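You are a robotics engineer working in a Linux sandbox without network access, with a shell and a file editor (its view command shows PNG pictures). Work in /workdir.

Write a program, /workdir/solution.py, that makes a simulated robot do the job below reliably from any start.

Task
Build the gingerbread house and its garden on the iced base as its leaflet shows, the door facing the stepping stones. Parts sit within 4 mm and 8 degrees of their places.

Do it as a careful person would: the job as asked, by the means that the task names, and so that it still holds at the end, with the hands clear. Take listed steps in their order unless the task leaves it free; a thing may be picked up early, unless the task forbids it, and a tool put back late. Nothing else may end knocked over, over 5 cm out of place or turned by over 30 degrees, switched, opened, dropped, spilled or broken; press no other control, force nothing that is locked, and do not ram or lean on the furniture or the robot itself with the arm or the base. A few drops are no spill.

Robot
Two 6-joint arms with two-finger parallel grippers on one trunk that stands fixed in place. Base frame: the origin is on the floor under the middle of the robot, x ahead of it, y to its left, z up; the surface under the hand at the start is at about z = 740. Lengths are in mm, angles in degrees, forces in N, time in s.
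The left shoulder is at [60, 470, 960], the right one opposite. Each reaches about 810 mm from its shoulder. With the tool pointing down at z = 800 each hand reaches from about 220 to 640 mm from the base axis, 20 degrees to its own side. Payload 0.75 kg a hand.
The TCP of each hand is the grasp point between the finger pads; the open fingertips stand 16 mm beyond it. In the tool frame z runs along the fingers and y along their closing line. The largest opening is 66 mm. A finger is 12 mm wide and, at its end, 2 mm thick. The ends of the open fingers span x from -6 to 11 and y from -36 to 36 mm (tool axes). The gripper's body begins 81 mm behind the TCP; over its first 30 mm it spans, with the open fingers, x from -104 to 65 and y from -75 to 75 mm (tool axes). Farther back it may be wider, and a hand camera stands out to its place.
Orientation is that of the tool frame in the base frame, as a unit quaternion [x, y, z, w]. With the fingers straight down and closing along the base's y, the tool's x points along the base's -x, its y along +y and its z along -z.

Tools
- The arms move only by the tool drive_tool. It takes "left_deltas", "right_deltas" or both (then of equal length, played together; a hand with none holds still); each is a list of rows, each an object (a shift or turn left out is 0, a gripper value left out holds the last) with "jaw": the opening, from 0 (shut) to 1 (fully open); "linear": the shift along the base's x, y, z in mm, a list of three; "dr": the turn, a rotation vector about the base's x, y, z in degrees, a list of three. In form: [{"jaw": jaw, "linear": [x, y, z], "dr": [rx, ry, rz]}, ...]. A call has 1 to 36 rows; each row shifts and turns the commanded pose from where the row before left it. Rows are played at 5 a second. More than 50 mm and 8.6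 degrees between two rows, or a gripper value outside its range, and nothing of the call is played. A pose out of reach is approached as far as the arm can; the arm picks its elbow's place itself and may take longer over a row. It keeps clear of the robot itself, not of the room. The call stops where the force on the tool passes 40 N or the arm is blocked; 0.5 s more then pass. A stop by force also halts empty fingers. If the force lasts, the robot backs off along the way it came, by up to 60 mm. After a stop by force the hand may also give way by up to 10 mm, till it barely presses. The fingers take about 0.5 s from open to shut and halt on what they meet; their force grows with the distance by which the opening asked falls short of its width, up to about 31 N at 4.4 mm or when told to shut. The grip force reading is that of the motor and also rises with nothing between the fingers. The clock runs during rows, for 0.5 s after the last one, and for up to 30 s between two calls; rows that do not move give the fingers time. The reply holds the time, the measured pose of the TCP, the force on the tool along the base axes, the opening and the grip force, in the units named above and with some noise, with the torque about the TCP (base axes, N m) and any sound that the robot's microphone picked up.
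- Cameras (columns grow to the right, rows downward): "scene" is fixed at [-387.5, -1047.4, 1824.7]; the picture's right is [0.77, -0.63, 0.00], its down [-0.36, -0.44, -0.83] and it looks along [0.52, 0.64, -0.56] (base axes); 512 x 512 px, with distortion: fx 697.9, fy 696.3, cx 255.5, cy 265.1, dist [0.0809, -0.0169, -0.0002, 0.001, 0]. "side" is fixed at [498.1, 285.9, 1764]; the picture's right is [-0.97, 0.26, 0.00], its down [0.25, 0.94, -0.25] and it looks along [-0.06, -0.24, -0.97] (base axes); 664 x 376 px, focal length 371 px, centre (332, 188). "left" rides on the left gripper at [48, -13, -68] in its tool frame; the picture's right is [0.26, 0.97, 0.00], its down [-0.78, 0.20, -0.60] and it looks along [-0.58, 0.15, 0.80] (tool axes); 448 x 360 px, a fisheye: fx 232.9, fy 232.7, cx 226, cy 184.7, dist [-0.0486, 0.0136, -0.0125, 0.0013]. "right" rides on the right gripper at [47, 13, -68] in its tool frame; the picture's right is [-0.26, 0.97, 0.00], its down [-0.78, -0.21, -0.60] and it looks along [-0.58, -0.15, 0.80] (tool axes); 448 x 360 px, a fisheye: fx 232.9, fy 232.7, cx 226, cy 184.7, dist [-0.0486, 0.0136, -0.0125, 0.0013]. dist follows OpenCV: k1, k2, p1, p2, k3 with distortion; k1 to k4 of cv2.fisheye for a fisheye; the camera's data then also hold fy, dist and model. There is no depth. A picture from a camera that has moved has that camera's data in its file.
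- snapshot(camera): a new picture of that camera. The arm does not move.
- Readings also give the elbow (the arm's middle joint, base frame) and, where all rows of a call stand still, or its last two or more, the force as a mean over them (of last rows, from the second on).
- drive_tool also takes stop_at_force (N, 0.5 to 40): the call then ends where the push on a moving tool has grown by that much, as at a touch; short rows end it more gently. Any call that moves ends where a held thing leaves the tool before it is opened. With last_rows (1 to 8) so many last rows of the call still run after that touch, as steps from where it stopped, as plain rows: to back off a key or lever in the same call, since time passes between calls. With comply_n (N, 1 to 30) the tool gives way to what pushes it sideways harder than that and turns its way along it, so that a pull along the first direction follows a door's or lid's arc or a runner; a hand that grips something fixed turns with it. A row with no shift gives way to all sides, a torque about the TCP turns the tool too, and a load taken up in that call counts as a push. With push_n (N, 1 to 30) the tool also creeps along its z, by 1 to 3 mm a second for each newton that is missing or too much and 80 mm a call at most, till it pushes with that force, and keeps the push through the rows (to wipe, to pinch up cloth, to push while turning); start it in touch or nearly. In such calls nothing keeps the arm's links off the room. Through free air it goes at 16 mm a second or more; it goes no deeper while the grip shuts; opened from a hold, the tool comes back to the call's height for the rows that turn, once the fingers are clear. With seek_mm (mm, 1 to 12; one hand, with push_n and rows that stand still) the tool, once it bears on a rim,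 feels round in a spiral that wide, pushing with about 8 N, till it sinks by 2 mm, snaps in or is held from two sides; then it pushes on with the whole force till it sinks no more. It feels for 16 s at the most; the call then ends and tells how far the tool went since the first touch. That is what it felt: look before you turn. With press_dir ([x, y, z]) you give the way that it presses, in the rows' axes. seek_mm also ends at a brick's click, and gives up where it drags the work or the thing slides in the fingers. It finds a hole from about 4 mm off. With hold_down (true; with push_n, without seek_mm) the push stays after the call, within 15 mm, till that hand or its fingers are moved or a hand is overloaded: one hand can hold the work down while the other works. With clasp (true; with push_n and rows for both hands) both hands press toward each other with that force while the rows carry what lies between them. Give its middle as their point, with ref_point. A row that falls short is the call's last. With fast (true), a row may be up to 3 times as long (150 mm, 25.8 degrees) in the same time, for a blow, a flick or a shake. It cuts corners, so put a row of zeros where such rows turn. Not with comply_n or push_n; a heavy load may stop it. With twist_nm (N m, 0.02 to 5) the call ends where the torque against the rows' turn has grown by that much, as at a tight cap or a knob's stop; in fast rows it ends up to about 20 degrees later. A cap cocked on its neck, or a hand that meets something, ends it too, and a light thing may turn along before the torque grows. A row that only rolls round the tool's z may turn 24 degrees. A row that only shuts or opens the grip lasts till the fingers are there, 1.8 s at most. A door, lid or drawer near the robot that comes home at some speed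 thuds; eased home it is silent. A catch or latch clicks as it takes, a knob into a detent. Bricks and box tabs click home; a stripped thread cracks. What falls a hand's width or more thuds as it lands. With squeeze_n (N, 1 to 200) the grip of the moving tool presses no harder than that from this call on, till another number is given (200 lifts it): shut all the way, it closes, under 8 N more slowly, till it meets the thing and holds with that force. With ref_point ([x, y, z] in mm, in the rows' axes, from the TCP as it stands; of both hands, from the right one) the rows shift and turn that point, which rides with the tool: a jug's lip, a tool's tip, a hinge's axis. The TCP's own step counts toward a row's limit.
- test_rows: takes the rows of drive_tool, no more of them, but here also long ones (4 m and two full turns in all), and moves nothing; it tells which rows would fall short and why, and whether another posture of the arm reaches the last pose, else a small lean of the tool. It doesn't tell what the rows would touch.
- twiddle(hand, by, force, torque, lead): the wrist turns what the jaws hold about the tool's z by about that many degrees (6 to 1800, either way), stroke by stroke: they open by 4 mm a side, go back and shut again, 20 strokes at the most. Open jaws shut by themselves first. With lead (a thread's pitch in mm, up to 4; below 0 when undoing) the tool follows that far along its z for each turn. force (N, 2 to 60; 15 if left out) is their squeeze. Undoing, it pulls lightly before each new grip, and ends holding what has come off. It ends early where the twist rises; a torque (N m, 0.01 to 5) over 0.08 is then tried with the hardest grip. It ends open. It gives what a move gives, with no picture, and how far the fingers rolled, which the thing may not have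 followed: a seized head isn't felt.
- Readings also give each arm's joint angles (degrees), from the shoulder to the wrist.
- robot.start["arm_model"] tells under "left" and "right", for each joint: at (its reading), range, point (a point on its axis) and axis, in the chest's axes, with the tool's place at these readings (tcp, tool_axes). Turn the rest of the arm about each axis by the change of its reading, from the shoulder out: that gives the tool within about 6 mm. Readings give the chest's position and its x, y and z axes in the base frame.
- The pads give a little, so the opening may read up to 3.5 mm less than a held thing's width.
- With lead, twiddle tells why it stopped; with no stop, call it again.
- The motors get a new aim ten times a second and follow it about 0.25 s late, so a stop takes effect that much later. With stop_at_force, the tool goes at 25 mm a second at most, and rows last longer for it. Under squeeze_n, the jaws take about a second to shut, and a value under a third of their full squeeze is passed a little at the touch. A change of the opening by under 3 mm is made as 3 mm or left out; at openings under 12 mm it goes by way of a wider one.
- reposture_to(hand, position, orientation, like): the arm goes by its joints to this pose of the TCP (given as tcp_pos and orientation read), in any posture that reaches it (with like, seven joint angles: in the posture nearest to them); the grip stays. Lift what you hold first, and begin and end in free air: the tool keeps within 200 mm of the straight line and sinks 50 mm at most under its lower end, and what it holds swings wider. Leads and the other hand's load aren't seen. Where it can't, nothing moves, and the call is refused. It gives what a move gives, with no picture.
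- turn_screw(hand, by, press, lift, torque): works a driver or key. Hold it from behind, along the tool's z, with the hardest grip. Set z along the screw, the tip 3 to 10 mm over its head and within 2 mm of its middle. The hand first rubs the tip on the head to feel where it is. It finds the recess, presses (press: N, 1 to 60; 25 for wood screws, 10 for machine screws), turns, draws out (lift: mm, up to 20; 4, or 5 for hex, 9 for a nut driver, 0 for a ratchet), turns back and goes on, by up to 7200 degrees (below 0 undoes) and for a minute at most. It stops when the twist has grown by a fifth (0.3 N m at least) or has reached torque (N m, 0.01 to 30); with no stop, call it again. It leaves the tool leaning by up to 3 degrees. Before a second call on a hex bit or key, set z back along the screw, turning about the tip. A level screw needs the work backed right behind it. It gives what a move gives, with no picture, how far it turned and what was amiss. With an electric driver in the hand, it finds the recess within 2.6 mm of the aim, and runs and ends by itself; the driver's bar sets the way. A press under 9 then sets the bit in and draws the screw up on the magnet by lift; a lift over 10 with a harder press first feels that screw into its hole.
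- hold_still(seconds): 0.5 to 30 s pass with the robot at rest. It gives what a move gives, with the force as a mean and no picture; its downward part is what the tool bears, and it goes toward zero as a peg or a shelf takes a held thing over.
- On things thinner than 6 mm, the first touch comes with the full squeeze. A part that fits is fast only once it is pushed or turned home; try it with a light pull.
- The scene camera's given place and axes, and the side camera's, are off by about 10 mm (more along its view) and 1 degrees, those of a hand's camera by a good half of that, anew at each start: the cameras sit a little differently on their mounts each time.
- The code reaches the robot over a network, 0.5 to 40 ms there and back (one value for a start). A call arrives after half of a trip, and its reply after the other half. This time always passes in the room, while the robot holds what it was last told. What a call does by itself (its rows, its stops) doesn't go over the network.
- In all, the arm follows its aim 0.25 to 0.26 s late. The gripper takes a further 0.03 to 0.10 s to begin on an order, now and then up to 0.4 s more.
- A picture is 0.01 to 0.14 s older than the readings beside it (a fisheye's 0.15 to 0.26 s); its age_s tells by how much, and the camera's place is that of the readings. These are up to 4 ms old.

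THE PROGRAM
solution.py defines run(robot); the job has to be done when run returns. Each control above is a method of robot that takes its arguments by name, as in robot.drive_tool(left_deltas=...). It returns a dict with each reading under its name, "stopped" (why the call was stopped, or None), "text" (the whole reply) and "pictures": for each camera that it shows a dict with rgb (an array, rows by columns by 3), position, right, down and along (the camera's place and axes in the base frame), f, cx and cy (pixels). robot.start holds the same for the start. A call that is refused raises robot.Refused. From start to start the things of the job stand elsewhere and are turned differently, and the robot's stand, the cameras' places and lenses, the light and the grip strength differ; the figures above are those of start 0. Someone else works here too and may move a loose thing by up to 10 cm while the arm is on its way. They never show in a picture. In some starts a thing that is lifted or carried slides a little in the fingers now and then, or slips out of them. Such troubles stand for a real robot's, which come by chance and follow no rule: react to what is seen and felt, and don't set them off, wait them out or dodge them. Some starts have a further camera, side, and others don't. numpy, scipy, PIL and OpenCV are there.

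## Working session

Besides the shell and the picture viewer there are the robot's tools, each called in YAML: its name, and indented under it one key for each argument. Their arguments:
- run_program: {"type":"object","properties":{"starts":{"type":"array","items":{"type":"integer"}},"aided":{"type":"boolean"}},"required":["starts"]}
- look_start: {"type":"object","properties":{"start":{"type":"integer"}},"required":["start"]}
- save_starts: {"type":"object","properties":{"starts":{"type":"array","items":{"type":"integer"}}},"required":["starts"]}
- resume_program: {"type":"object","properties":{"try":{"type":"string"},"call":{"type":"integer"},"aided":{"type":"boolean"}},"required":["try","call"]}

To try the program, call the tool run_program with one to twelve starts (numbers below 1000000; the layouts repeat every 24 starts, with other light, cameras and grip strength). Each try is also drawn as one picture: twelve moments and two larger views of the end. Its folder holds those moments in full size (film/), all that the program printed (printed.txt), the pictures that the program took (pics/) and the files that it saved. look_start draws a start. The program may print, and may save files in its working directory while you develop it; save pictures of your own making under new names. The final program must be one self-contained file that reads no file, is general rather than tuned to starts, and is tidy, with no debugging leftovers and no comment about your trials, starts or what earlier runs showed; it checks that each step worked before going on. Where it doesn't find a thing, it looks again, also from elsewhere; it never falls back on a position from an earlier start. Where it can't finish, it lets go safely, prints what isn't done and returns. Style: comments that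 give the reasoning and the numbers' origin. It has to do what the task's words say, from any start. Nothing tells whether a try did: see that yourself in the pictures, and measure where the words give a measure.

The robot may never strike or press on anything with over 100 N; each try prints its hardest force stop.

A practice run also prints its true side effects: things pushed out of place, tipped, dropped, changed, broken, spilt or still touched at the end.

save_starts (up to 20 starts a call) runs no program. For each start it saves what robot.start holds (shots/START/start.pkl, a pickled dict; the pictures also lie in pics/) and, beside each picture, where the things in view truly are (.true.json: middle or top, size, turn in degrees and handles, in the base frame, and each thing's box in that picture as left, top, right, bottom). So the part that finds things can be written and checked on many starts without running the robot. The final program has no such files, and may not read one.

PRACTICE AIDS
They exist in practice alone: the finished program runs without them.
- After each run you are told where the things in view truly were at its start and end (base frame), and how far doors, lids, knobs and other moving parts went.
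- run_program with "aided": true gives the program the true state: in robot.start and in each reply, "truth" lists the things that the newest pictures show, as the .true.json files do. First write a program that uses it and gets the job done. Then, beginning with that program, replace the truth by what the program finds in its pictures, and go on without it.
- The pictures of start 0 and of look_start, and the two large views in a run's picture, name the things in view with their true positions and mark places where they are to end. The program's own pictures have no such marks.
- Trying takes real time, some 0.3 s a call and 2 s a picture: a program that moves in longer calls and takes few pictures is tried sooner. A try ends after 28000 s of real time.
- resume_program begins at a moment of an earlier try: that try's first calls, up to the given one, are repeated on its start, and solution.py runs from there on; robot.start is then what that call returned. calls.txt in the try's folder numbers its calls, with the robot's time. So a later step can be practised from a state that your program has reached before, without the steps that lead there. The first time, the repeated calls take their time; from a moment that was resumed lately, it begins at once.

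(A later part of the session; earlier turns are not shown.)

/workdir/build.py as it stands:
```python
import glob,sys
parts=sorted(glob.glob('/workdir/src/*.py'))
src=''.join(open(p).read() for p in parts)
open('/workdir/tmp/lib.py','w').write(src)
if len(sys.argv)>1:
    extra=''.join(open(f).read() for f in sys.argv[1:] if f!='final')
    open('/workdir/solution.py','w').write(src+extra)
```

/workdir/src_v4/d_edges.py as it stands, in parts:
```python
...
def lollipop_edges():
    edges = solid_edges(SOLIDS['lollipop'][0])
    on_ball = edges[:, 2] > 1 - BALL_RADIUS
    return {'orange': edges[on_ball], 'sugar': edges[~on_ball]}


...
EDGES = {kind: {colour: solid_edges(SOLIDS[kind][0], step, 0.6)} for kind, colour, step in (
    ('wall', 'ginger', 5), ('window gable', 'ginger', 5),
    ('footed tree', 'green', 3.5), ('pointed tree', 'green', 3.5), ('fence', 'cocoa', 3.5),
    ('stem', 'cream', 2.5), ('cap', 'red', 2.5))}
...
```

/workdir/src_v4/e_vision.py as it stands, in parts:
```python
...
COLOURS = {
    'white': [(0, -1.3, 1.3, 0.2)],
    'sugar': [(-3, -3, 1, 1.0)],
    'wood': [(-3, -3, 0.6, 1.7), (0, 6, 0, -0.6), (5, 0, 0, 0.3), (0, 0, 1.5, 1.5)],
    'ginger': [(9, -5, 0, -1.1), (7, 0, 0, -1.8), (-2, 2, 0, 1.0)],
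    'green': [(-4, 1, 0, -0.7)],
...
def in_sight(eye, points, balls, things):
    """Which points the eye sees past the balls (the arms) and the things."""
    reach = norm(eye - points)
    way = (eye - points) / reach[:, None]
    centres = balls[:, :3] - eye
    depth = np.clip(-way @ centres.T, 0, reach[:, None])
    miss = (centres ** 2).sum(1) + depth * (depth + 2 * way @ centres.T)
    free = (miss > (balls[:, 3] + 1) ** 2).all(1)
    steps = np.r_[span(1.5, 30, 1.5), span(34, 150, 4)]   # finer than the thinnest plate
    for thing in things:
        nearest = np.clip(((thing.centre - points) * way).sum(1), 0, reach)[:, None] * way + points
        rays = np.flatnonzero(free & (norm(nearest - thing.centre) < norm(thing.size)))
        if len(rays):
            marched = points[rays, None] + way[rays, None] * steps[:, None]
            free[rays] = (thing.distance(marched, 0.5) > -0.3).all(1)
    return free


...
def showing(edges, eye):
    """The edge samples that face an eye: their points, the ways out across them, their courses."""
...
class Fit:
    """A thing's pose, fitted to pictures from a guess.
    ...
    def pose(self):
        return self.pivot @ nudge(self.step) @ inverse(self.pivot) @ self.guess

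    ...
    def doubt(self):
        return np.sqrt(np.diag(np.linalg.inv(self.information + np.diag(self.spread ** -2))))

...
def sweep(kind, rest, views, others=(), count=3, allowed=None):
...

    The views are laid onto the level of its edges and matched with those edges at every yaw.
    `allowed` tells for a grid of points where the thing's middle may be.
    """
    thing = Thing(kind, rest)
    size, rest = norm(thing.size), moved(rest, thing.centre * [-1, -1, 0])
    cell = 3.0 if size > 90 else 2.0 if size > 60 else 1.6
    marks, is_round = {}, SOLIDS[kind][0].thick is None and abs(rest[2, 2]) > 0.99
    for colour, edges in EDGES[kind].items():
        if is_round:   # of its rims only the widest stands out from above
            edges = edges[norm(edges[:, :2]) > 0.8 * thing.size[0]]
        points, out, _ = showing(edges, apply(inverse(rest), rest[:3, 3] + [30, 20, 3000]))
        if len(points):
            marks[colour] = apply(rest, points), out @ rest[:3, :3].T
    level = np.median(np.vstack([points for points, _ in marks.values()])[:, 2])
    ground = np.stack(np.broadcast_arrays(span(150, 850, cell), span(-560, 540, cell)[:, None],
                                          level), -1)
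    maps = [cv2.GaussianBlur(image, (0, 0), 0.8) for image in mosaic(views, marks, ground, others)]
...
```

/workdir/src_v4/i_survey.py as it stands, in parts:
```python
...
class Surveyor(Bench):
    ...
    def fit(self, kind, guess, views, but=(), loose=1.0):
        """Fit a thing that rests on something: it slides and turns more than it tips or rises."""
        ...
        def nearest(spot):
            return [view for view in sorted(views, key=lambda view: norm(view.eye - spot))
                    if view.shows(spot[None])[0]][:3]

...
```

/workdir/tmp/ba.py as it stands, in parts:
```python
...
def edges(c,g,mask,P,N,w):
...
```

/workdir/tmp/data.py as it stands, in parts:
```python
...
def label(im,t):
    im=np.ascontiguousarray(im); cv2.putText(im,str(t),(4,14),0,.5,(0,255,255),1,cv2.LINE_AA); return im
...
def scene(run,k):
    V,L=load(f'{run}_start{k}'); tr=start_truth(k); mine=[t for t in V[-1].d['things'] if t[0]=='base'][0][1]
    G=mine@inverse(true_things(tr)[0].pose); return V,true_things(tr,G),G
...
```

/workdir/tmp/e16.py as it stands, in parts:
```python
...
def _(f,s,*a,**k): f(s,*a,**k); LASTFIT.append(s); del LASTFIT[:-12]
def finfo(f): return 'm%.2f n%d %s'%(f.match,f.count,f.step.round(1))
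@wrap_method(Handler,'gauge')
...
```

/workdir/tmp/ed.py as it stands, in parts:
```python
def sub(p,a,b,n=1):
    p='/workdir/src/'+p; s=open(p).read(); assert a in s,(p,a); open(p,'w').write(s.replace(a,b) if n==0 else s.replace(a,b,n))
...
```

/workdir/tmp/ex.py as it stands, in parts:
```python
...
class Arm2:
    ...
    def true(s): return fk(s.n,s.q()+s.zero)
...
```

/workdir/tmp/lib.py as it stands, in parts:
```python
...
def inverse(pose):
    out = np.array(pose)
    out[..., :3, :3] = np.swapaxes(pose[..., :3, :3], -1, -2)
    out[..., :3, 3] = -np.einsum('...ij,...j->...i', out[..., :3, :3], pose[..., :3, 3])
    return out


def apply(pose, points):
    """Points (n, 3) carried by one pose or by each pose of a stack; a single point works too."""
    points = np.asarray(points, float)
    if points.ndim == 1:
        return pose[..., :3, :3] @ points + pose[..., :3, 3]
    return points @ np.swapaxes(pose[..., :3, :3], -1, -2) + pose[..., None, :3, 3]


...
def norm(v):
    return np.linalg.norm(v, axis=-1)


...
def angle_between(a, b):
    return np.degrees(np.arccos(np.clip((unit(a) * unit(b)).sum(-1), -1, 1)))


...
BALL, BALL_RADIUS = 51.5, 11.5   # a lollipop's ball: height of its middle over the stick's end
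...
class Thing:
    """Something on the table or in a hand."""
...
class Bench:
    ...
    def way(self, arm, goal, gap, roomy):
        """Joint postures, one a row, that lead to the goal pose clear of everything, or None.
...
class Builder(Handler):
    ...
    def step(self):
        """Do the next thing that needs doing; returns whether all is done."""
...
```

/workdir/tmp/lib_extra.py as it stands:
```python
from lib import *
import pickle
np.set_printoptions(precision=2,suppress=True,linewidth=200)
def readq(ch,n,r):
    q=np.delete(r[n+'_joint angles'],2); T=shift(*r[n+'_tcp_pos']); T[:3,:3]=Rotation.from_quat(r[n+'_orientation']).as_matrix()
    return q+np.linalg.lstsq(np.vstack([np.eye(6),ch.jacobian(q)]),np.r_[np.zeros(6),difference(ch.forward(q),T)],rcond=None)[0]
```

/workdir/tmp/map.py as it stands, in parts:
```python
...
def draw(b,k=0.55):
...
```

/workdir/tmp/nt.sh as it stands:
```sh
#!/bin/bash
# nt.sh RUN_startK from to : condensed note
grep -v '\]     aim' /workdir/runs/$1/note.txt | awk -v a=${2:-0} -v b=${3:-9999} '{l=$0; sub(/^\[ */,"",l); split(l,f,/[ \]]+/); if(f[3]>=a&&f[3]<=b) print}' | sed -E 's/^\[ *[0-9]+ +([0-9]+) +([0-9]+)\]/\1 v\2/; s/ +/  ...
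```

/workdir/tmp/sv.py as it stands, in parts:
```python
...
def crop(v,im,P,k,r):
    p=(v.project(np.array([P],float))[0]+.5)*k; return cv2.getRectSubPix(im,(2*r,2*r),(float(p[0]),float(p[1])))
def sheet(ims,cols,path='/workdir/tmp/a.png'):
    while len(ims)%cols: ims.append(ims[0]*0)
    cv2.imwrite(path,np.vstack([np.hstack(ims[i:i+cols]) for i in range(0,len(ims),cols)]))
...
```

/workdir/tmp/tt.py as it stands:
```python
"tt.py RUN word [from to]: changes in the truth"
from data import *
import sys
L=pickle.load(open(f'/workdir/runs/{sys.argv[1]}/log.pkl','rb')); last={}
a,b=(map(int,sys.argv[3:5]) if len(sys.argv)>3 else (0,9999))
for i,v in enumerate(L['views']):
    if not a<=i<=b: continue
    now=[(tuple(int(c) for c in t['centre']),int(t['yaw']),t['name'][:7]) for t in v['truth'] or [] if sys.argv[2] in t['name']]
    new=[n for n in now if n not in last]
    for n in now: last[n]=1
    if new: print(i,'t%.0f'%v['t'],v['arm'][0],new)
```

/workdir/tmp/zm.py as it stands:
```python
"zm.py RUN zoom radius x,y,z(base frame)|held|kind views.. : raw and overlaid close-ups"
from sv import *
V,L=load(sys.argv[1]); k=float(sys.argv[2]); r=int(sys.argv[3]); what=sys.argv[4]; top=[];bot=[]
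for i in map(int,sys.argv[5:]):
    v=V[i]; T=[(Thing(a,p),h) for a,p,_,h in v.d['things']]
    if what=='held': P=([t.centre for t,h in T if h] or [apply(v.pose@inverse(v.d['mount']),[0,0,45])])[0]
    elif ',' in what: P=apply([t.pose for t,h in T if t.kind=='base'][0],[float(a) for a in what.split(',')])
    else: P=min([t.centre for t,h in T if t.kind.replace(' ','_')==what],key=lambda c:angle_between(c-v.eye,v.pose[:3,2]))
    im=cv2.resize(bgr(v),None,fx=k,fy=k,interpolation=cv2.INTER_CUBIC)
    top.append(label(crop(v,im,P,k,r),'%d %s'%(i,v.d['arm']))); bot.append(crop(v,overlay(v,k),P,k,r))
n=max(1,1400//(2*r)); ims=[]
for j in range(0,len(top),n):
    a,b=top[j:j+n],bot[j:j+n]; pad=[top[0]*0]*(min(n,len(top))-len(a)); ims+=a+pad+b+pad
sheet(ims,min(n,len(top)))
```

```bash
cd /workdir; python3 build.py; for s in 102 106; do echo == $s; grep -n -i "lollipop" runs/028_start$s/note.txt | sed -E 's/ +/ /g' | cut -c1-150 | head -40; done
```

```text
== 102
4:[ 291 175 27] confirm lollipop [ 328. -132. 747.] 0.84 True m0.94 n67 [-0.1 0.4 -2.1 -2.4 -0.9 -0.1] 1
5:[ 316 188 29] confirm lollipop [ 585. -360. 748.] 0.56 True m0.75 n146 [-0. 0.1 -0.3 0.3 -1. -2.2] 2
8:[ 341 206 32] prepare missing [] ['base [509. 35. 748.]', 'leaflet [777. 37. 875.]', 'rack [457. 346. 746.]', 'block [ 456. -231. 749.]', 'roof [ 58
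262:[1422 1332 233] inspect lollipop [ 327. -132. 747.]m0.86 n69 [-0.2 -0.1 1.2 1. -0.9 -0. ]
266:[1439 1357 235] pick True lollipop [ 327. -134. 763.] left tilt 27 gap 21.4 slack 15
269:[1459 1377 238] lower lollipop left tilt 60 slack 36
277:[1494 1400 245] verify SEATED lollipop [306. 181. 775.]m0.54 n122 [ 3.3 -2. 1. 0.6 3.3 -1.3]
278:[1502 1410 246] inspect lollipop [ 588. -356. 737.]m0.65 n72 [-0. -0. -0.1 7.2 3.7 -5.8]
282:[1517 1432 248] pick True lollipop [ 587. -357. 757.] right tilt 15 gap 20.8 slack 15
285:[1535 1449 251] lower lollipop right tilt 41 slack 26
290:[1556 1461 255] lower lollipop right tilt 42 slack 25
295:[1577 1474 259] lower lollipop right tilt 42 slack 25
300:[1596 1486 263] lower lollipop right tilt 42 slack 26
305:[1611 1497 267] lower lollipop right tilt 42 slack 26
312:[1649 1517 273] lower lollipop right tilt 42 slack 25
319:[1674 1533 279] lower lollipop right tilt 42 slack 25
326:[1703 1566 288] verify UNSEATED lollipop [305. 112. 747.]m0.62 n74 [ 0. 0.3 -0.2 0.8 -1.5 2.4]
330:[1769 1667 304] verify UNSEATED lollipop [310. 178. 774.]m0.75 n62 [ 3.4 -2.6 -0.7 -1.4 -1.8 1.6]
345:[1787 1685 307] inspect TROUBLE the lollipop is no longer where it was [('inspect', 2385)]
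362:[1855 1782 324] confirm lollipop [825. 256. 750.] 0.42 False m0.25 n87 [-0.2 -0.5 -0.5 0.2 -4.2 3. ] 2
363:[1860 1790 326] confirm lollipop [845. 257. 748.] 0.41 False m0.34 n68 [-0.1 -0.1 -0.2 -0.2 -0.6 0.6] 2
364:[1877 1807 328] confirm lollipop [323. 197. 768.] 0.37 False m0.37 n149 [-0.6 -0.1 -3.3 9.5 -3. 6.1] 2
365:[1884 1816 330] confirm lollipop [313. 200. 765.] 0.32 False m0.35 n153 [-0. -0. -0. 4.8 0.8 1.8] 2
366:[1895 1828 332] confirm lollipop [308. 184. 777.] 0.65 False m0.48 n97 [-0.2 0.2 2.7 2.7 9. -0.3] 2
367:[1901 1837 334] confirm lollipop [301. 180. 778.] 0.61 False m0.48 n97 [0.1 0. 0.1 5. 6.1 4.2] 2
368:[1908 1847 336] confirm lollipop [309. 177. 776.] 0.61 True m0.52 n99 [-0.1 0. -0.1 -6. -8.3 -0.4] 2
370:[1920 1860 338] inspect lollipop [311. 171. 777.]m0.42 n97 [ 0. -0. 0. -1.8 2.4 1. ]
374:[1937 1882 340] pick True lollipop [312. 171. 800.] left tilt 31 gap 20.8 slack 40
377:[1954 1900 343] lower lollipop left tilt 40 slack 41
384:[1978 1916 349] lower lollipop left tilt 40 slack 40
391:[2016 1952 358] verify UNSEATED lollipop [332. 188. 749.]m0.43 n90 [ 2.2 1. -3.6 -0.8 -0.3 0.7]
410:[2100 2063 376] confirm lollipop [330. 176. 763.] 0.47 True m0.58 n88 [-0.1 0.2 0.4 -2.9 -3.9 1.1] 2
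412:[2106 2069 377] inspect lollipop [331. 178. 759.]m0.52 n63 [-0. -0. 0.1 -0.4 -1.5 0.2]
413:[2111 2077 378] pick False lollipop [331. 178. 759.] left tilt 34 gap 49.8 slack 31
414:[2115 2082 379] inspect lollipop [332. 178. 757.]m0.69 n37 [-0.9 -0.1 1. -2. -3.3 -0.5]
415:[2116 2082 379] step TROUBLE no lollipop can be reached [('step', 2519), ('build_in', 2495), ('take', 2402)]
433:[2181 2168 393] inspect lollipop [305. 112. 745.]m0.91 n23 [-0.5 0.1 -2.2 0.1 0. -0.2]
437:[2202 2195 395] pick True lollipop [306. 112. 767.] left tilt 29 gap 20.8 slack 34
440:[2219 2212 398] lower lollipop left tilt 35 slack 45
447:[2250 2245 407] verify UNSEATED lollipop [301. 180. 743.]m0.26 n70 [-1.7 3.9 -1.4 0.5 -2. -1.9]
== 106
4:[ 281 168 26] confirm lollipop [280. 54. 750.] 0.82 True m0.86 n59 [ 0.4 -1.1 -1.9 0.7 -0.7 -0.6] 1
5:[ 302 176 27] confirm lollipop [ 644. -231. 749.] 0.8 True m0.97 n60 [ 1. 0. -1.4 0.9 0.2 1.5] 1
8:[ 325 190 29] prepare missing [] ['base [513. -70. 749.]', 'leaflet [842. -67. 875.]', 'rack [490. 214. 746.]', 'block [ 410. -330. 750.]', 'roof [ 
9:[ 334 196 30] inspect lollipop [281. 53. 747.]m0.97 n65 [ 1.1 -0.1 -1.2 -0.5 2.2 -0.2]
13:[ 350 217 32] pick True lollipop [277. 54. 770.] left tilt 3 gap 20.3 slack 33
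264:[1456 1338 224] inspect lollipop [283. 162. 746.]m0.89 n66 [-1.5 1.7 -1.5 0.4 2.6 0.4]
268:[1475 1367 226] pick True lollipop [284. 161. 770.] left tilt 46 gap 20.7 slack 28
272:[1497 1386 229] lower lollipop left tilt 60 slack 33
282:[1534 1414 237] verify SEATED lollipop [277. 61. 775.]m0.58 n107 [ 2.1 -0.8 1.9 -3.5 -2.3 -0.4]
283:[1542 1422 238] inspect lollipop [ 645. -231. 747.]m0.86 n64 [ 0.1 -0.6 -0.2 0.8 -1.2 -0.1]
287:[1554 1439 240] pick True lollipop [ 644. -232. 765.] right tilt 29 gap 20.9 slack 15
290:[1580 1464 242] inspect lollipop [ 532. -390. 747.]m0.97 n64 [-3.1 -0.1 -1.3 -0.7 -2.4 -1.2]
294:[1597 1489 244] pick True lollipop [ 531. -391. 767.] right tilt 48 gap 20.5 slack 22
297:[1619 1510 247] lower lollipop right tilt 35 slack 17
302:[1642 1523 251] lower lollipop right tilt 31 slack 22
307:[1664 1538 255] lower lollipop right tilt 31 slack 23
317:[1761 1629 269] verify SEATED lollipop [277. 60. 775.]m0.77 n104 [ 3.9 -1.8 0.4 -0.2 5.5 -0.4]
334:[1791 1658 273] lower lollipop right tilt 31 slack 23
341:[1845 1710 280] inspect TROUBLE the lollipop is no longer where it was [('inspect', 2385)]
345:[1894 1785 293] verify SEATED lollipop [276. 60. 775.]m0.70 n117 [ 3.4 -1.9 1.1 -0.8 6.1 -0.6]
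359:[1909 1800 295] confirm lollipop [ 538. -412. 746.] 0.77 True m0.94 n64 [-0.2 0.1 0.3 -3.1 -2.6 -0.1] 1
361:[1915 1806 296] inspect lollipop [ 538. -412. 747.]m0.88 n63 [ 0.1 -0.1 0.5 0.7 -0.1 -0.1]
365:[1929 1828 298] pick True lollipop [ 537. -412. 765.] right tilt 46 gap 21.1 slack 18
368:[1953 1853 301] lower lollipop right tilt 33 slack 27
375:[1981 1872 307] verify SEATED lollipop [272. -26. 775.]m0.48 n126 [-1.6 3. 0.7 -5.1 5.6 -0.5]
553:[2752 2433 430] verify UNSEATED lollipop [270. -15. 773.]m0.94 n68 [-1.3 5.3 -2.1 -0.4 -1.8 0.4]
554:[2752 2433 430] verify SEATED lollipop [277. 67. 775.]m0.66 n117 [ 0.4 -1.7 0.6 -3.6 4.9 0.3]
576:[2825 2523 446] verify SEATED lollipop [277. 66. 775.]m0.91 n60 [ 0. -0.1 -0.1 -0.3 -1. 0.6]
592:[2852 2549 449] inspect lollipop [270. -18. 773.]m1.00 n26 [ 0.4 -3.3 -0.5 0.1 -0.2 -0.1]
596:[2876 2578 451] pick True lollipop [269. -18. 794.] right tilt 29 gap 20.5 slack 36
600:[2897 2595 454] lower lollipop right tilt 19 slack 29
612:[2999 2665 464] inspect TROUBLE the lollipop is no longer where it was [('inspect', 2385)]
620:[3052 2738 477] verify SEATED lollipop [277. 66. 775.]m0.75 n104 [ 0.1 -0.5 0.7 3.1 -7.3 -1. ]
635:[3090 2778 483] confirm lollipop [240. 93. 765.] 0.3 False m0.30 n124 [-0.5 -0.5 1. 3.1 0.4 2.6] 2
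636:[3100 2790 485] confirm lollipop [263. 110. 766.] 0.43 False m0.35 n127 [ 0. -0. 0.1 0.2 0.2 -0.3] 2
637:[3108 2799 487] confirm lollipop [263. 110. 766.] 0.38 False m0.30 n121 [ 6.8 -0.5 -2.8 0.4 -5.1 -0.5] 2
638:[3122 2814 489] confirm lollipop [263. 110. 767.] 0.41 False m0.22 n153 [ 2.1 4.5 -3.2 0. 2.7 -4.5] 2
639:[3130 2824 491] confirm lollipop [240. 93. 765.] 0.3 False m0.35 n119 [-0.8 -0.3 0.9 0.7 1.7 0.7] 2
640:[3130 2824 491] take_stock missing ['lollipop']
641:[3133 2824 491] step TROUBLE no lollipop can be found [('step', 2519), ('build_in', 2497)]
```

```bash
cd /workdir; tmp/nt.sh 028_start106 218 262
```

```text
1321 v219 gauge v2 try0 m0.55 n103 [-0.1 -0.6 -1.1 0.2 -1.1 -0] AT [1 2.2 11.8 0.3 -1.4 0.3]
1325 v221 gauge v2 try0 m0.77 n80 [0.1 -0.3 -1.5 1.7 4.4 -0.6] AT [-0.9 0.4 0.6 -2.5 3.5 0.1]
1332 v223 verify SEATED stem [275 -68 765]m0.80 n119 [-0.3 0.4 0.2 -0.5 1 0.1]
1338 v224 inspect lollipop [283 162 746]m0.89 n66 [-1.5 1.7 -1.5 0.4 2.6 0.4]
1347 v225 pregrasp m0.74 n90 [-0.6 0.3 0.4 -0.6 -2.8 -0.3]
1364 v225 closed 20.7/23 force 4.6 [-0.8 -1.1 -1 0.1 0 -0.6]
1367 v226 gauge v1 try0 m0.66 n64 [1.2 0.3 2.2 -1.5 1.6 1.9] 
1367 v226 pick True lollipop [284 161 770] left tilt 46 gap 20.7 slack 28
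1376 v227 gauge v1 try0 m0.54 n65 [-0.4 -0.3 1.1 0.7 -0.5 0.1] 
1386 v229 sight_base m0.85 n283 [1.2 1.6 1.3] | m0.84 n132 [1.2 -0.5 1.2] | m0.97 n160 [-0 0.2 0.1]
1386 v229 gauge v2 try0 m0.32 n116 [1.3 -0.9 -3 -3.7 2.5 3.4] 
1386 v229 lower lollipop left tilt 60 slack 33
1394 v231 gauge v2 try0 m0.33 n95 [1.7 -2.4 -2.9 -0.2 3.9 5.8] AT [1.3 -1 11 0 -0.3 -0.1]
1398 v233 gauge v2 try0 m0.36 n81 [1.5 -0.7 -3.3 -2.7 3.6 3.6] AT [1.4 -1.1 -0.3 0.1 -0.6 -0.2]
1405 v235 sight_base m0.67 n260 [0.2 0 0.8] | m0.83 n98 [0.9 -1.1 1.1] | m0.96 n161 [-0 -0 0.2]
1409 v236 sight_base m0.83 n125 [-1.9 -1.3 -0] | m0.76 n137 [0 0 0]
1414 v237 sight_base m0.94 n137 [2 1.3 0.1] | m0.92 n148 [0.1 -0.1 0.2]
1414 v237 verify SEATED lollipop [277 61 775]m0.58 n107 [2.1 -0.8 1.9 -3.5 -2.3 -0.4]
1422 v238 inspect lollipop [645 -231 747]m0.86 n64 [0.1 -0.6 -0.2 0.8 -1.2 -0.1]
1426 v239 pregrasp m0.96 n67 [-0.2 -0.5 -0.6 -1.8 1.3 0.1]
1436 v239 closed 20.9/23 force 4.5 [-0.3 0.1 0.6 -0.1 0.1 -0]
1439 v240 gauge v1 try0 m0.85 n34 [-1.1 -0.2 1.8 0.2 -0.1 0] 
1439 v240 pick True lollipop [644 -232 765] right tilt 29 gap 20.9 slack 15
1449 v241 gauge v1 try0 m0.89 n35 [0.7 0.2 -1.2 -0.7 -0.9 0.6] 
1459 v241 put_down [525 -373 752]
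1464 v242 inspect lollipop [532 -390 747]m0.97 n64 [-3.1 -0.1 -1.3 -0.7 -2.4 -1.2]
1473 v243 pregrasp m0.92 n74 [0 -0 -1.5 -0.4 -0.8 0.1]
1486 v243 closed 20.5/23 force 5.3 [0.3 -0.7 0.2 0 -0.2 0.2]
1489 v244 gauge v1 try0 m0.73 n65 [-0.9 0.3 0 -0.6 0.6 0.1] 
1489 v244 pick True lollipop [531 -391 767] right tilt 48 gap 20.5 slack 22
1499 v245 gauge v1 try0 m0.27 n70 [-0.6 0.1 -0.7 -5.7 7.1 5.7] 
1510 v247 gauge v2 try0 m0.45 n97 [1 0.2 -1.7 1.3 -5.6 -2.3] 
1510 v247 lower lollipop right tilt 35 slack 17
1519 v249 gauge v2 try0 m0.38 n80 [-0.2 0.6 -1.8 -8.2 -2.6 3.4] AT [1.6 -0.8 13.3 -0.2 -0.5 -0]
1523 v251 lower lollipop right tilt 31 slack 22
1533 v253 gauge v2 try0 m0.33 n86 [-1 0.5 -2.3 -10.6 -0.8 4.6] AT [0.6 -0.3 12.6 -0.1 -0.3 0.1]
1538 v255 lower lollipop right tilt 31 slack 23
1544 v257 gauge v2 try0 m0.33 n84 [-0.9 0.4 -2.7 -10.2 -1.1 4.3] AT [0.4 -1.2 12.2 -0.2 -0.4 0.1]
1547 v257 STOP stopped in row 10 (right hand): the held thing left the tool; the commanded pose is now the measured one
1548 v257 step TROUBLE the right arm did not get there: stopped in row 10 (right hand): the held thing left the tool; the commanded pose is now the measured one [('step',
```

```bash
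cd /workdir/tmp; python3 zm.py 028_start106 2 170 held 226 227 228 229 230 231 232 233
```

```text
(no output)
```

View /workdir/tmp/a.png

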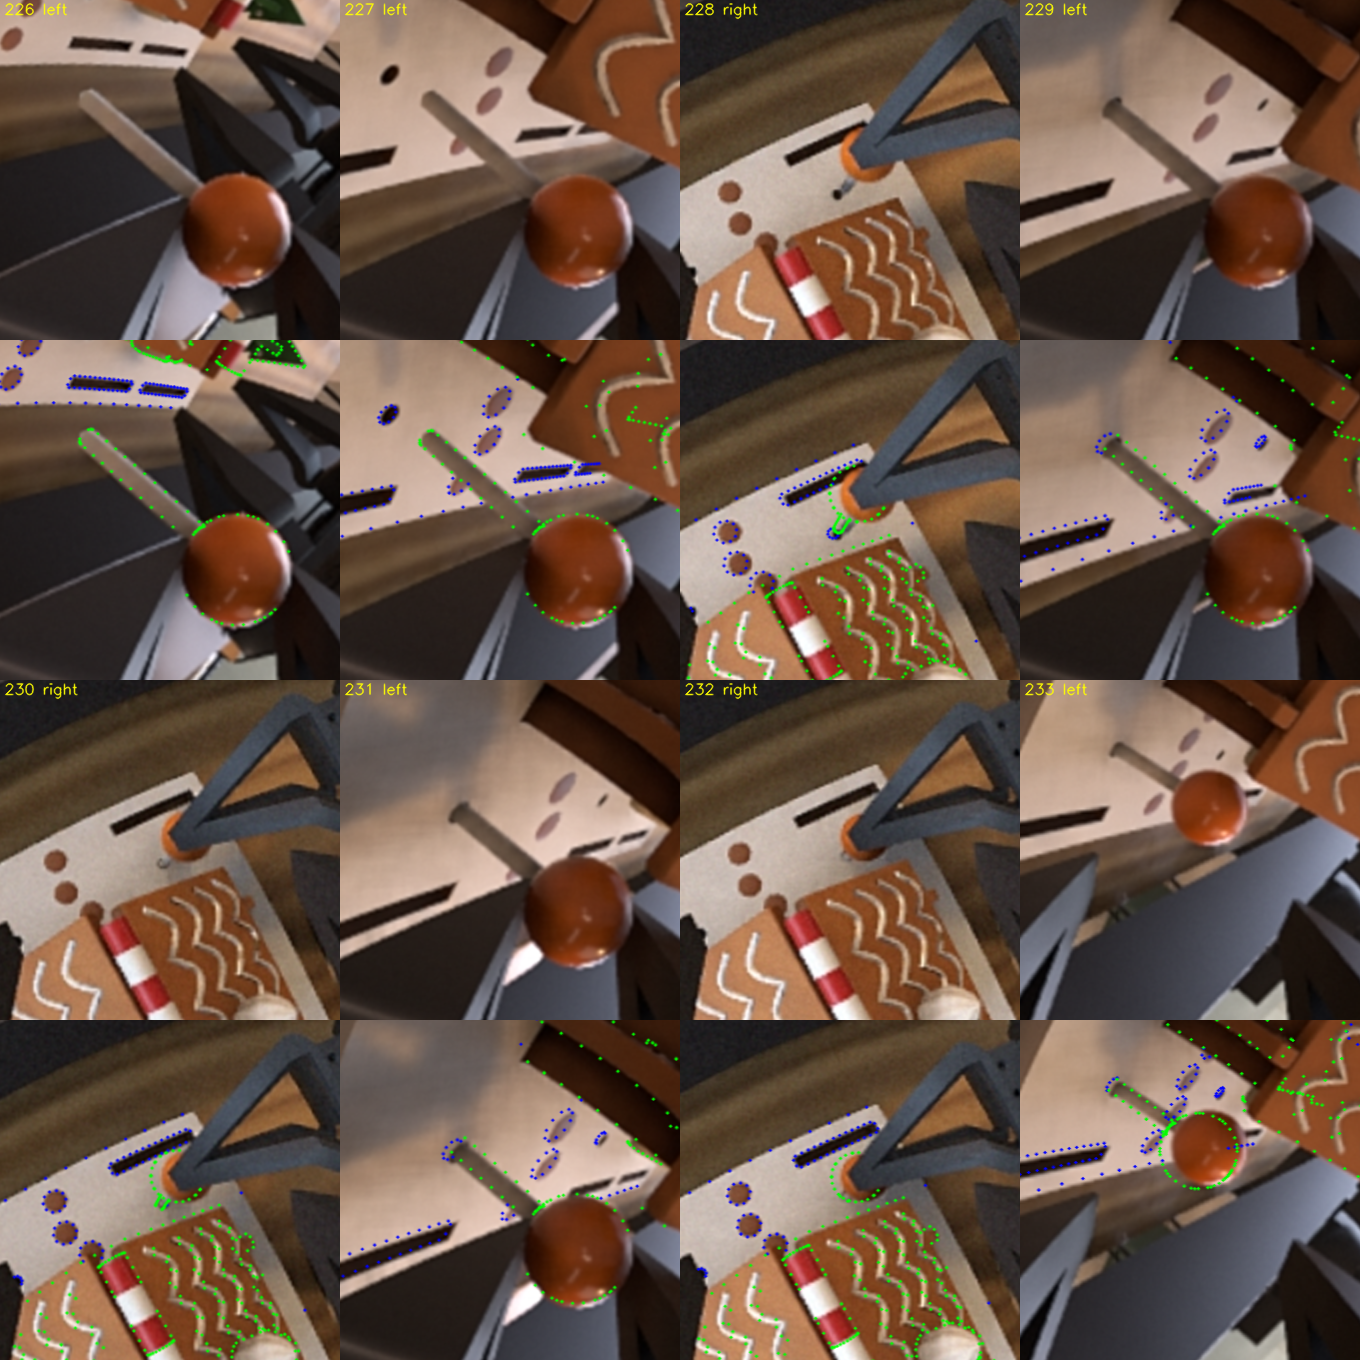

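```bash
cd /workdir; cat tmp/vt1.py | head -30; cat tmp/sv.py; cat tmp/ed.py; cat build.py; grep -n FICKLE src/*.py
```

```text
from lib_extra import *
import time, json
from plot import grid as tile
def draw(view,things,others=(),k=1,hands=False):
    im=cv2.resize(np.uint8(view.rgb[...,::-1]),None,fx=k,fy=k,interpolation=cv2.INTER_CUBIC)
    if hands:
        for b in view.hands:
            p=view.project(b[None,:3])[0]; r=233*np.arcsin(min(1,b[3]/norm(b[:3]-view.eye))); cv2.circle(im,tuple(np.int32((p+.5)*k)),int(r*k),(255,120,0),1)
    for t in things:
        for c in EDGES[t.kind]:
            tr=Trace(view,c,t,t.pose,[o for o in others if o is not t])
            if not len(tr.pixels): continue
            off,sure=tr.offsets(1.5)
            for p,o,s in zip(tr.pixels,off,sure): cv2.circle(im,tuple(np.int32(((p+.5)*k-.5)*8)),4*k,(0,255,0) if s>.3 and abs(o)<1 else (255,0,255),-1,cv2.LINE_AA,3)
    return im
def campose(p):
    C=shift(*p['position']); C[:3,:3]=Rotation.from_matrix(np.array([p['right'],p['down'],p['along']]).T).as_matrix(); return C
if __name__=='__main__':
    log=pickle.load(open('../runs/005_start9/log.pkl','rb')); ims=[]
    for l in log[::6]:
        n=l['hand']; ch=Chain(n); T=ch.forward(readq(ch,n,l['read'])); B=hand_balls(l['read'][n+'_finger_gap'])[:2*len(FINGER)]
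        v=View(l['pic'],campose(l['pic']),np.c_[apply(T,B[:,:3]),B[:,3]])
        t0=time.time(); P=sweep('base',flat(0,0,0),[v],count=1); t1=time.time()
        f=Fit('base',P[0],[v],[8,8,12,4,4,2]); t2=time.time()
        print(n,P[0][:2,3],round(yaw_of(P[0])),f.step,f.count,round(f.match,2),f.doubt,round(t1-t0,2),round(t2-t1,2))
        ims.append(draw(v,[Thing('base',f.pose)],hands=len(ims)%4==0))
    tile(ims,4)
"sv.py RUN_startK i j k ... : views with the believed things drawn in"
from data import *
import sys
def overlay(v,k=2,kinds=None,things=None):
    im=cv2.resize(bgr(v),None,fx=k,fy=k,interpolation=cv2.INTER_CUBIC)
    T=things or [Thing(a,p) for a,p,_,_ in v.d['things']]
    for t in T:
        if t.kind=='leaflet' or (kinds and t.kind not in kinds): continue
        for c in EDGES[t.kind]:
            tr=Trace(v,c,t,t.pose,[o for o in T if o is not t])
            for p in tr.pixels: cv2.circle(im,(int((p[0]+.5)*k*16-8),int((p[1]+.5)*k*16-8)),16,(255,0,0) if t.kind in HOLDERS else (0,255,0),-1,cv2.LINE_AA,4)
    return im
def crop(v,im,P,k,r):
    p=(v.project(np.array([P],float))[0]+.5)*k; return cv2.getRectSubPix(im,(2*r,2*r),(float(p[0]),float(p[1])))
def sheet(ims,cols,path='/workdir/tmp/a.png'):
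    while len(ims)%cols: ims.append(ims[0]*0)
    cv2.imwrite(path,np.vstack([np.hstack(ims[i:i+cols]) for i in range(0,len(ims),cols)]))
if __name__=='__main__':
    V,L=load(sys.argv[1]); a=sys.argv[2:]; z=0
    if a[0].startswith('z'): z=float(a.pop(0)[1:])
    ims=[]
    for i in map(int,a):
        v=V[i]
        if z:
            im=overlay(v,z); held=[Thing(a,p) for a,p,_,h in v.d['things'] if h]
            P=held[0].centre if held else apply(v.pose@inverse(v.d['mount']),[0,0,45])
            im=crop(v,im,P,z,240)
        else: im=overlay(v,1.5)
        ims.append(label(im,'%d %s'%(i,v.d['arm'])))
    sheet(ims,min(len(ims),3 if z else 2))
def sub(p,a,b,n=1):
    p='/workdir/src/'+p; s=open(p).read(); assert a in s,(p,a); open(p,'w').write(s.replace(a,b) if n==0 else s.replace(a,b,n))
def between(p,a,b,new):
    "replace from the start of a up to the start of b (b=None: to the end)"
    p='/workdir/src/'+p; s=open(p).read(); i=s.index(a); j=len(s) if b is None else s.index(b,i+1); open(p,'w').write(s[:i]+new+s[j:])
import glob,sys
parts=sorted(glob.glob('/workdir/src/*.py'))
src=''.join(open(p).read() for p in parts)
open('/workdir/tmp/lib.py','w').write(src)
if len(sys.argv)>1:
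    extra=''.join(open(f).read() for f in sys.argv[1:] if f!='final')
    open('/workdir/solution.py','w').write(src+extra)
src/e_vision.py:20:FICKLE = 'cream'   # it takes on the tint of what is near: grey by the fingers, tan by the table
src/e_vision.py:76:        For the FICKLE colour any change counts: this gives its gradient's xx, 2 xy and yy.
src/e_vision.py:78:        image = np.log(self.rgb + 20) if colour == FICKLE else self.likeness(colour)
src/e_vision.py:82:        if colour != FICKLE:
src/e_vision.py:150:        weights = np.c_[x * x, x * y, y * y] if self.colour == FICKLE else -np.c_[x, y]
src/e_vision.py:163:        fitting = np.clip(0.25 * inner + 1.5 * (inner - outer), 0.6 * (self.colour == FICKLE), 1)
src/i_survey.py:293:        sure = fit.match > (0.64 if FICKLE in EDGES[fit.thing.kind] else 0.5) and fit.count > 20
```

```bash
cd /workdir; python3 - <<'E'
import sys; sys.path.insert(0,'tmp')
from ed import *
sub('e_vision.py',"""FICKLE = 'cream'   # it takes on the tint of what is near: grey by the fingers, tan by the table
""","""COLOURS['paper'] = COLOURS['sugar']
# Small pale things take on the tint of what is near: grey by the fingers, tan by the table.
FICKLE = ('cream', 'paper')
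""")
sub('e_vision.py',"For the FICKLE colour any","For a FICKLE colour any")
sub('e_vision.py',"if colour == FICKLE else","if colour in FICKLE else")
sub('e_vision.py',"if colour != FICKLE:","if colour not in FICKLE:")
sub('e_vision.py',"if self.colour == FICKLE else","if self.colour in FICKLE else")
sub('e_vision.py',"(self.colour == FICKLE)","(self.colour in FICKLE)")
sub('i_survey.py',"0.64 if FICKLE in EDGES[fit.thing.kind] else 0.5","0.64 if fit.thing.kind == 'stem' else 0.5")
sub('d_edges.py',"'sugar': edges[~on_ball]","'paper': edges[~on_ball]")
sub('e_vision.py',"""        for colour, edges in EDGES[kind].items():
            points, out, _ = showing(edges, apply(inverse(middle), view.eye))""","""        for colour in set(EDGES[kind]) - set(FICKLE):
            points, out, _ = showing(EDGES[kind][colour], apply(inverse(middle), view.eye))""")
sub('e_vision.py',"""        nearest = np.clip(((thing.centre - points) * way).sum(1), 0, reach)[:, None] * way + points
        rays = np.flatnonzero(free & (norm(nearest - thing.centre) < norm(thing.size)))
        if len(rays):
            marched = points[rays, None] + way[rays, None] * steps[:, None]
""","""        nearest, size = np.clip(((thing.centre - points) * way).sum(1), 0, reach), norm(thing.size)
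        rays = np.flatnonzero(free & (norm(points + nearest[:, None] * way - thing.centre) < size))
        if len(rays):
            gone = np.minimum(np.maximum(nearest[rays, None] - size, 0) + steps, reach[rays, None])
            marched = points[rays, None] + way[rays, None] * gone[..., None]
""")
E
python3 build.py
cat > tmp/lg.py <<'E'
"offline lollipop gauges"
from sv import *
import sys
def groups(V,kind):
    i=0
    while i<len(V):
        held=[t for t in V[i].d['things'] if t[3] and t[0]==kind]
        if held:
            j=i+1
            if j<len(V) and V[j].d['t']-V[i].d['t']<1.6 and V[j].d['arm']!=V[i].d['arm']: j+=1
            yield list(range(i,j)); i=j
        else: i+=1
def setup(V,g):
    d=V[g[-1]].d; T=[(Thing(a,p),h) for a,p,_,h in d['things']]
    load=[t for t,h in T if h][0]; base=[t for t,h in T if t.kind=='base'][0]; others=[t for t,h in T if not h]
    views=[V[i] for i in g]
    for v in views:
        f=Fit('base',base.pose,[v],[1.5,1.5,.7,.15,.15,.5],[t for t,h in T if t is not base])
        if f.count>30: v.pose=base.pose@inverse(f.pose)@v.pose
    own=min(views,key=lambda v:norm(v.eye-load.centre)); tool=own.d['pose']@inverse(own.d['mount'])
    return views,load,base,others,tool
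if __name__=='__main__':
    V,L=load(sys.argv[1]); ims=[]
    for g in groups(V,'lollipop'):
        if not int(sys.argv[2])<=g[0]<=int(sys.argv[3]): continue
        views,ld,base,others,tool=setup(V,g); out=[]
        pivot=tool.copy(); pivot[:3,3]=ld.pose[:3,3]; fits=[]
        for loose in (1,2,4):
            f=Fit('lollipop',ld.pose,views,np.array([2,1,2,3*loose,4*loose,3*loose]),others,pivot); fits.append(f)
            out.append('m%.2f n%d %s'%(f.match,f.count,f.step.round(1)))
        f=max(fits,key=lambda f:f.match-.04*fits.index(f))
        tip=apply(inverse(base.pose)@f.pose,-BALL*Z); print(g,fits.index(f),out[fits.index(f)],'tip',tip.round(1),'lean %.0f'%angle_between(f.pose[:3,2],Z),'doubt',f.doubt.round(1))
        for v in views: ims.append(label(crop(v,draw(v,[f.thing],others,3),f.thing.centre,3,140),v.d['arm']+str(V.index(v))))
    sheet(ims[:20],5)
E
cd tmp; python3 lg.py 028_start106 225 258
```

```text
[225] 0 m0.75 n64 [ 1.1  0.   2.6 -1.2  1.6  2.3] tip [-170.1  -21.5   25. ] lean 80 doubt [0.2 0.1 0.4 0.9 2.4 1.5]
[226] 0 m0.75 n67 [ 0.8 -0.5  0.2  0.7 -0.3  0.1] tip [-83.9 -52.4 117. ] lean 1 doubt [0.3 0.1 0.5 1.  2.7 1.7]
[227, 228] 0 m0.70 n115 [ 0.5 -0.9 -1.5 -1.4 -0.8  0. ] tip [-84.7 -50.2  32.6] lean 2 doubt [0.1 0.1 0.2 0.9 2.7 1.8]
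[229, 230] 0 m0.71 n112 [ 1.9 -0.5 -3.2 -2.8 -2.5 -3. ] tip [-83.7 -52.9  15.9] lean 5 doubt [0.1 0.1 0.2 0.7 2.6 1.8]
[231, 232] 0 m0.65 n68 [ 1.7 -0.6 -3.4  1.5  1.2 -1.5] tip [-87.9 -50.4   4.5] lean 2 doubt [0.1 0.2 0.2 2.3 3.2 1.8]
[239] 0 m0.94 n35 [-1.  -0.1  1.7  0.3 -0.2 -0. ] tip [222.9 319.3  22.8] lean 85 doubt [0.3 0.2 0.5 2.6 3.6 1.6]
[240] 0 m0.97 n35 [ 0.6  0.1 -1.  -0.5 -1.   0.5] tip [381.1 242.8  29.5] lean 80 doubt [0.2 0.2 0.5 2.6 3.7 1.6]
[243] 0 m0.73 n65 [-0.8  0.3  0.1 -0.6  0.6  0.2] tip [383.1 237.2  23.6] lean 82 doubt [0.3 0.2 0.9 1.5 1.  2.5]
[244] 0 m0.58 n67 [-0.4  1.3  0.   0.1  0.3 -0.2] tip [  1.5 -51.6 118. ] lean 1 doubt [0.6 0.4 1.5 1.5 1.1 2.5]
[245, 246] 0 m0.68 n101 [ 0.5 -0.7 -2.3  0.  -0.5  0. ] tip [  1.1 -53.9  31.5] lean 0 doubt [0.1 0.1 0.3 1.5 0.9 2.5]
[247, 248] 2 m0.55 n76 [ -0.2   0.7  -1.8 -17.1 -17.5  -1.3] tip [  1.5 -29.3  23.9] lean 25 doubt [0.2 0.2 0.3 1.1 0.6 9. ]
[249, 250] 0 m0.64 n89 [ 0.1  0.3 -1.2 -0.8 -3.2 -0.4] tip [  1.2 -48.6  31.2] lean 3 doubt [0.2 0.2 0.3 1.1 1.1 2.7]
[251, 252] 0 m0.54 n92 [-0.9  0.6 -2.3  2.6  7.1  0.9] tip [ -1.4 -57.5  19.6] lean 7 doubt [0.2 0.2 0.4 1.5 1.1 2.3]
[253, 254] 0 m0.60 n92 [-0.9  0.2 -2.   2.5  7.2  0.9] tip [ -0.8 -58.4  32.4] lean 8 doubt [0.1 0.2 0.3 1.5 1.1 2.3]
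[255, 256] 0 m0.51 n85 [-1.  -0.2 -2.5  1.6  2.3 -0.7] tip [  2.2 -53.7  18.7] lean 2 doubt [0.2 0.2 0.4 1.3 1.1 2.4]
[257] 0 m0.00 n0 [0. 0. 0. 0. 0. 0.] tip [304.1 -21.  209.6] lean 31 doubt [2. 1. 2. 3. 4. 3.]
[258] 0 m0.00 n0 [0. 0. 0. 0. 0. 0.] tip [304.1 -21.  209.6] lean 31 doubt [2. 1. 2. 3. 4. 3.]
```

View /workdir/tmp/a.png

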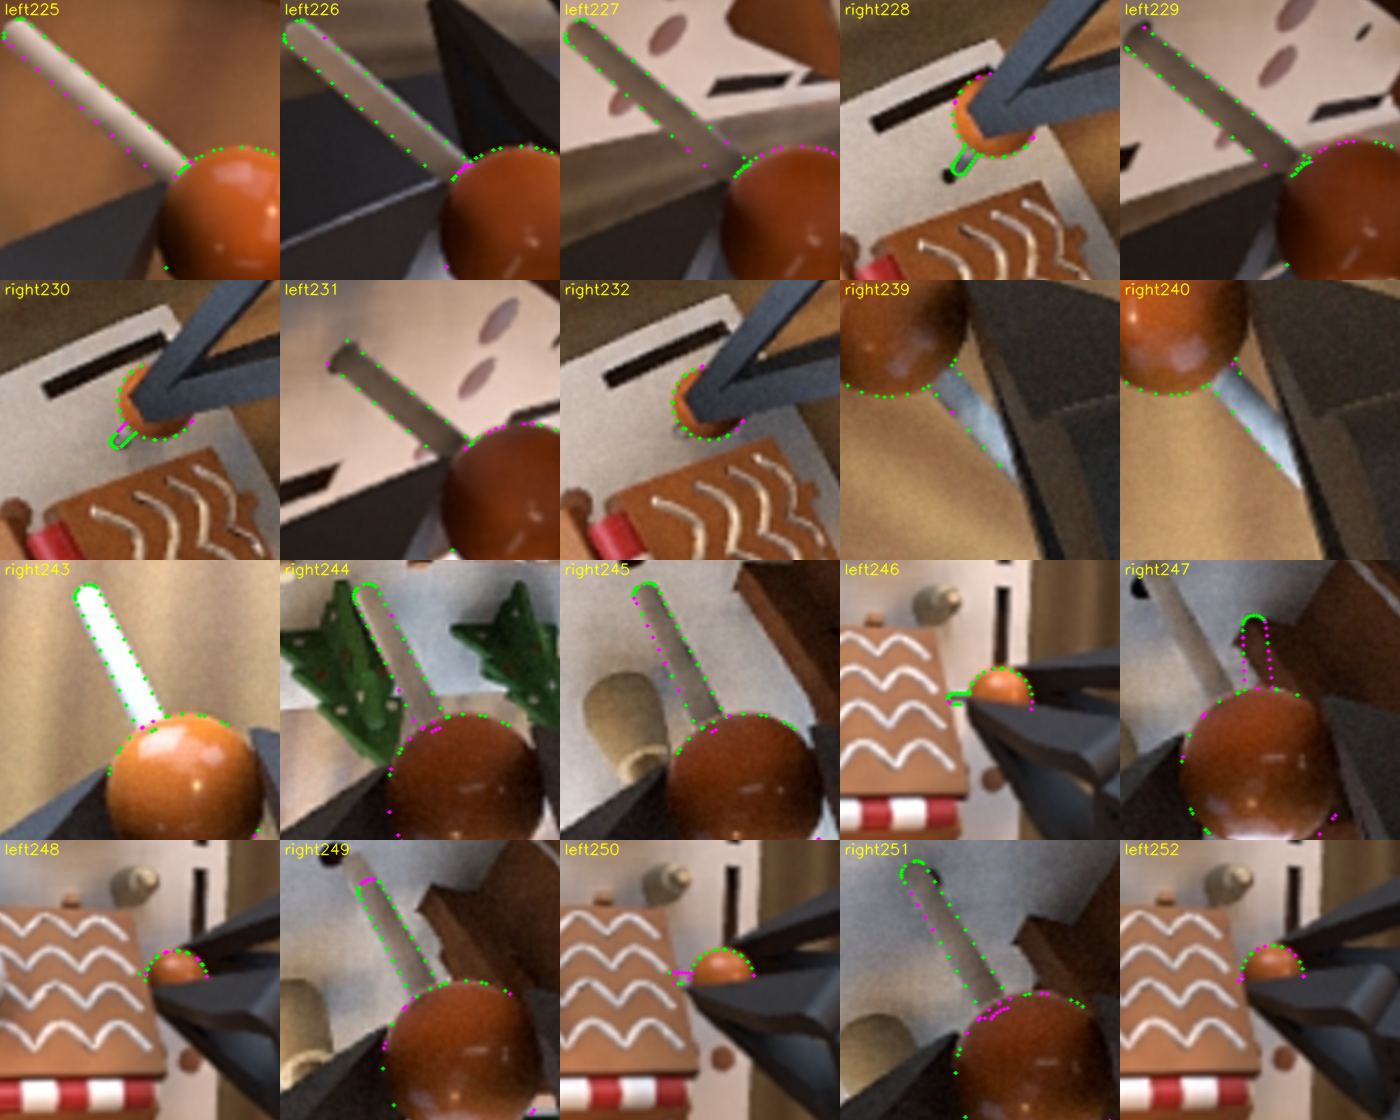

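```bash
cd /workdir; python3 - <<'E'
import json,glob
for k in range(0,24,3):
    for f in glob.glob(f'shots/{k}/pics/*scene.true.json'):
        print(k,[(t['centre'],t['size'],t['yaw']) for t in json.load(open(f))['things'] if 'lolli' in t['name']])
E
cd tmp; python3 tt.py 028_start106 lolli 225 240
```

```text
0 [([394.0, -201.0, 776.0], [23.0, 23.0, 63.0], -178.0), ([552.0, -277.0, 747.0], [23.0, 23.0, 63.0], 61.0)]
3 [([361.0, -136.0, 747.0], [23.0, 23.0, 63.0], 164.0), ([281.0, -287.0, 747.0], [23.0, 23.0, 63.0], 37.0)]
6 [([582.0, -364.0, 741.0], [23.0, 23.0, 63.0], 166.0), ([325.0, -135.0, 747.0], [23.0, 23.0, 63.0], 176.0)]
9 [([309.0, -244.0, 747.0], [23.0, 23.0, 63.0], 160.0), ([383.0, -214.0, 747.0], [23.0, 23.0, 63.0], 15.0)]
12 [([259.0, -157.0, 747.0], [23.0, 23.0, 63.0], 78.0), ([391.0, 135.0, 747.0], [23.0, 23.0, 63.0], -65.0)]
15 [([292.0, -256.0, 747.0], [23.0, 23.0, 63.0], 82.0), ([215.0, -337.0, 747.0], [23.0, 23.0, 63.0], 152.0)]
18 [([666.0, -254.0, 748.0], [23.0, 23.0, 63.0], 133.0), ([362.0, -71.0, 747.0], [23.0, 23.0, 63.0], 159.0)]
21 [([592.0, -307.0, 747.0], [23.0, 23.0, 63.0], -123.0), ([385.0, -70.0, 747.0], [23.0, 23.0, 63.0], -176.0)]
225 t1367 l [((282, 161, 771), -119, 'lollipo'), ((642, -230, 747), 161, 'lollipo')]
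226 t1376 l [((272, 61, 888), -34, 'lollipo')]
227 t1385 l [((274, 61, 803), -33, 'lollipo')]
229 t1393 l [((274, 62, 786), -35, 'lollipo')]
231 t1397 l [((274, 62, 775), -36, 'lollipo')]
233 t1404 l [((275, 61, 776), -36, 'lollipo')]
239 t1439 r [((641, -231, 768), 160, 'lollipo')]
240 t1449 r [((534, -389, 775), -155, 'lollipo')]
```

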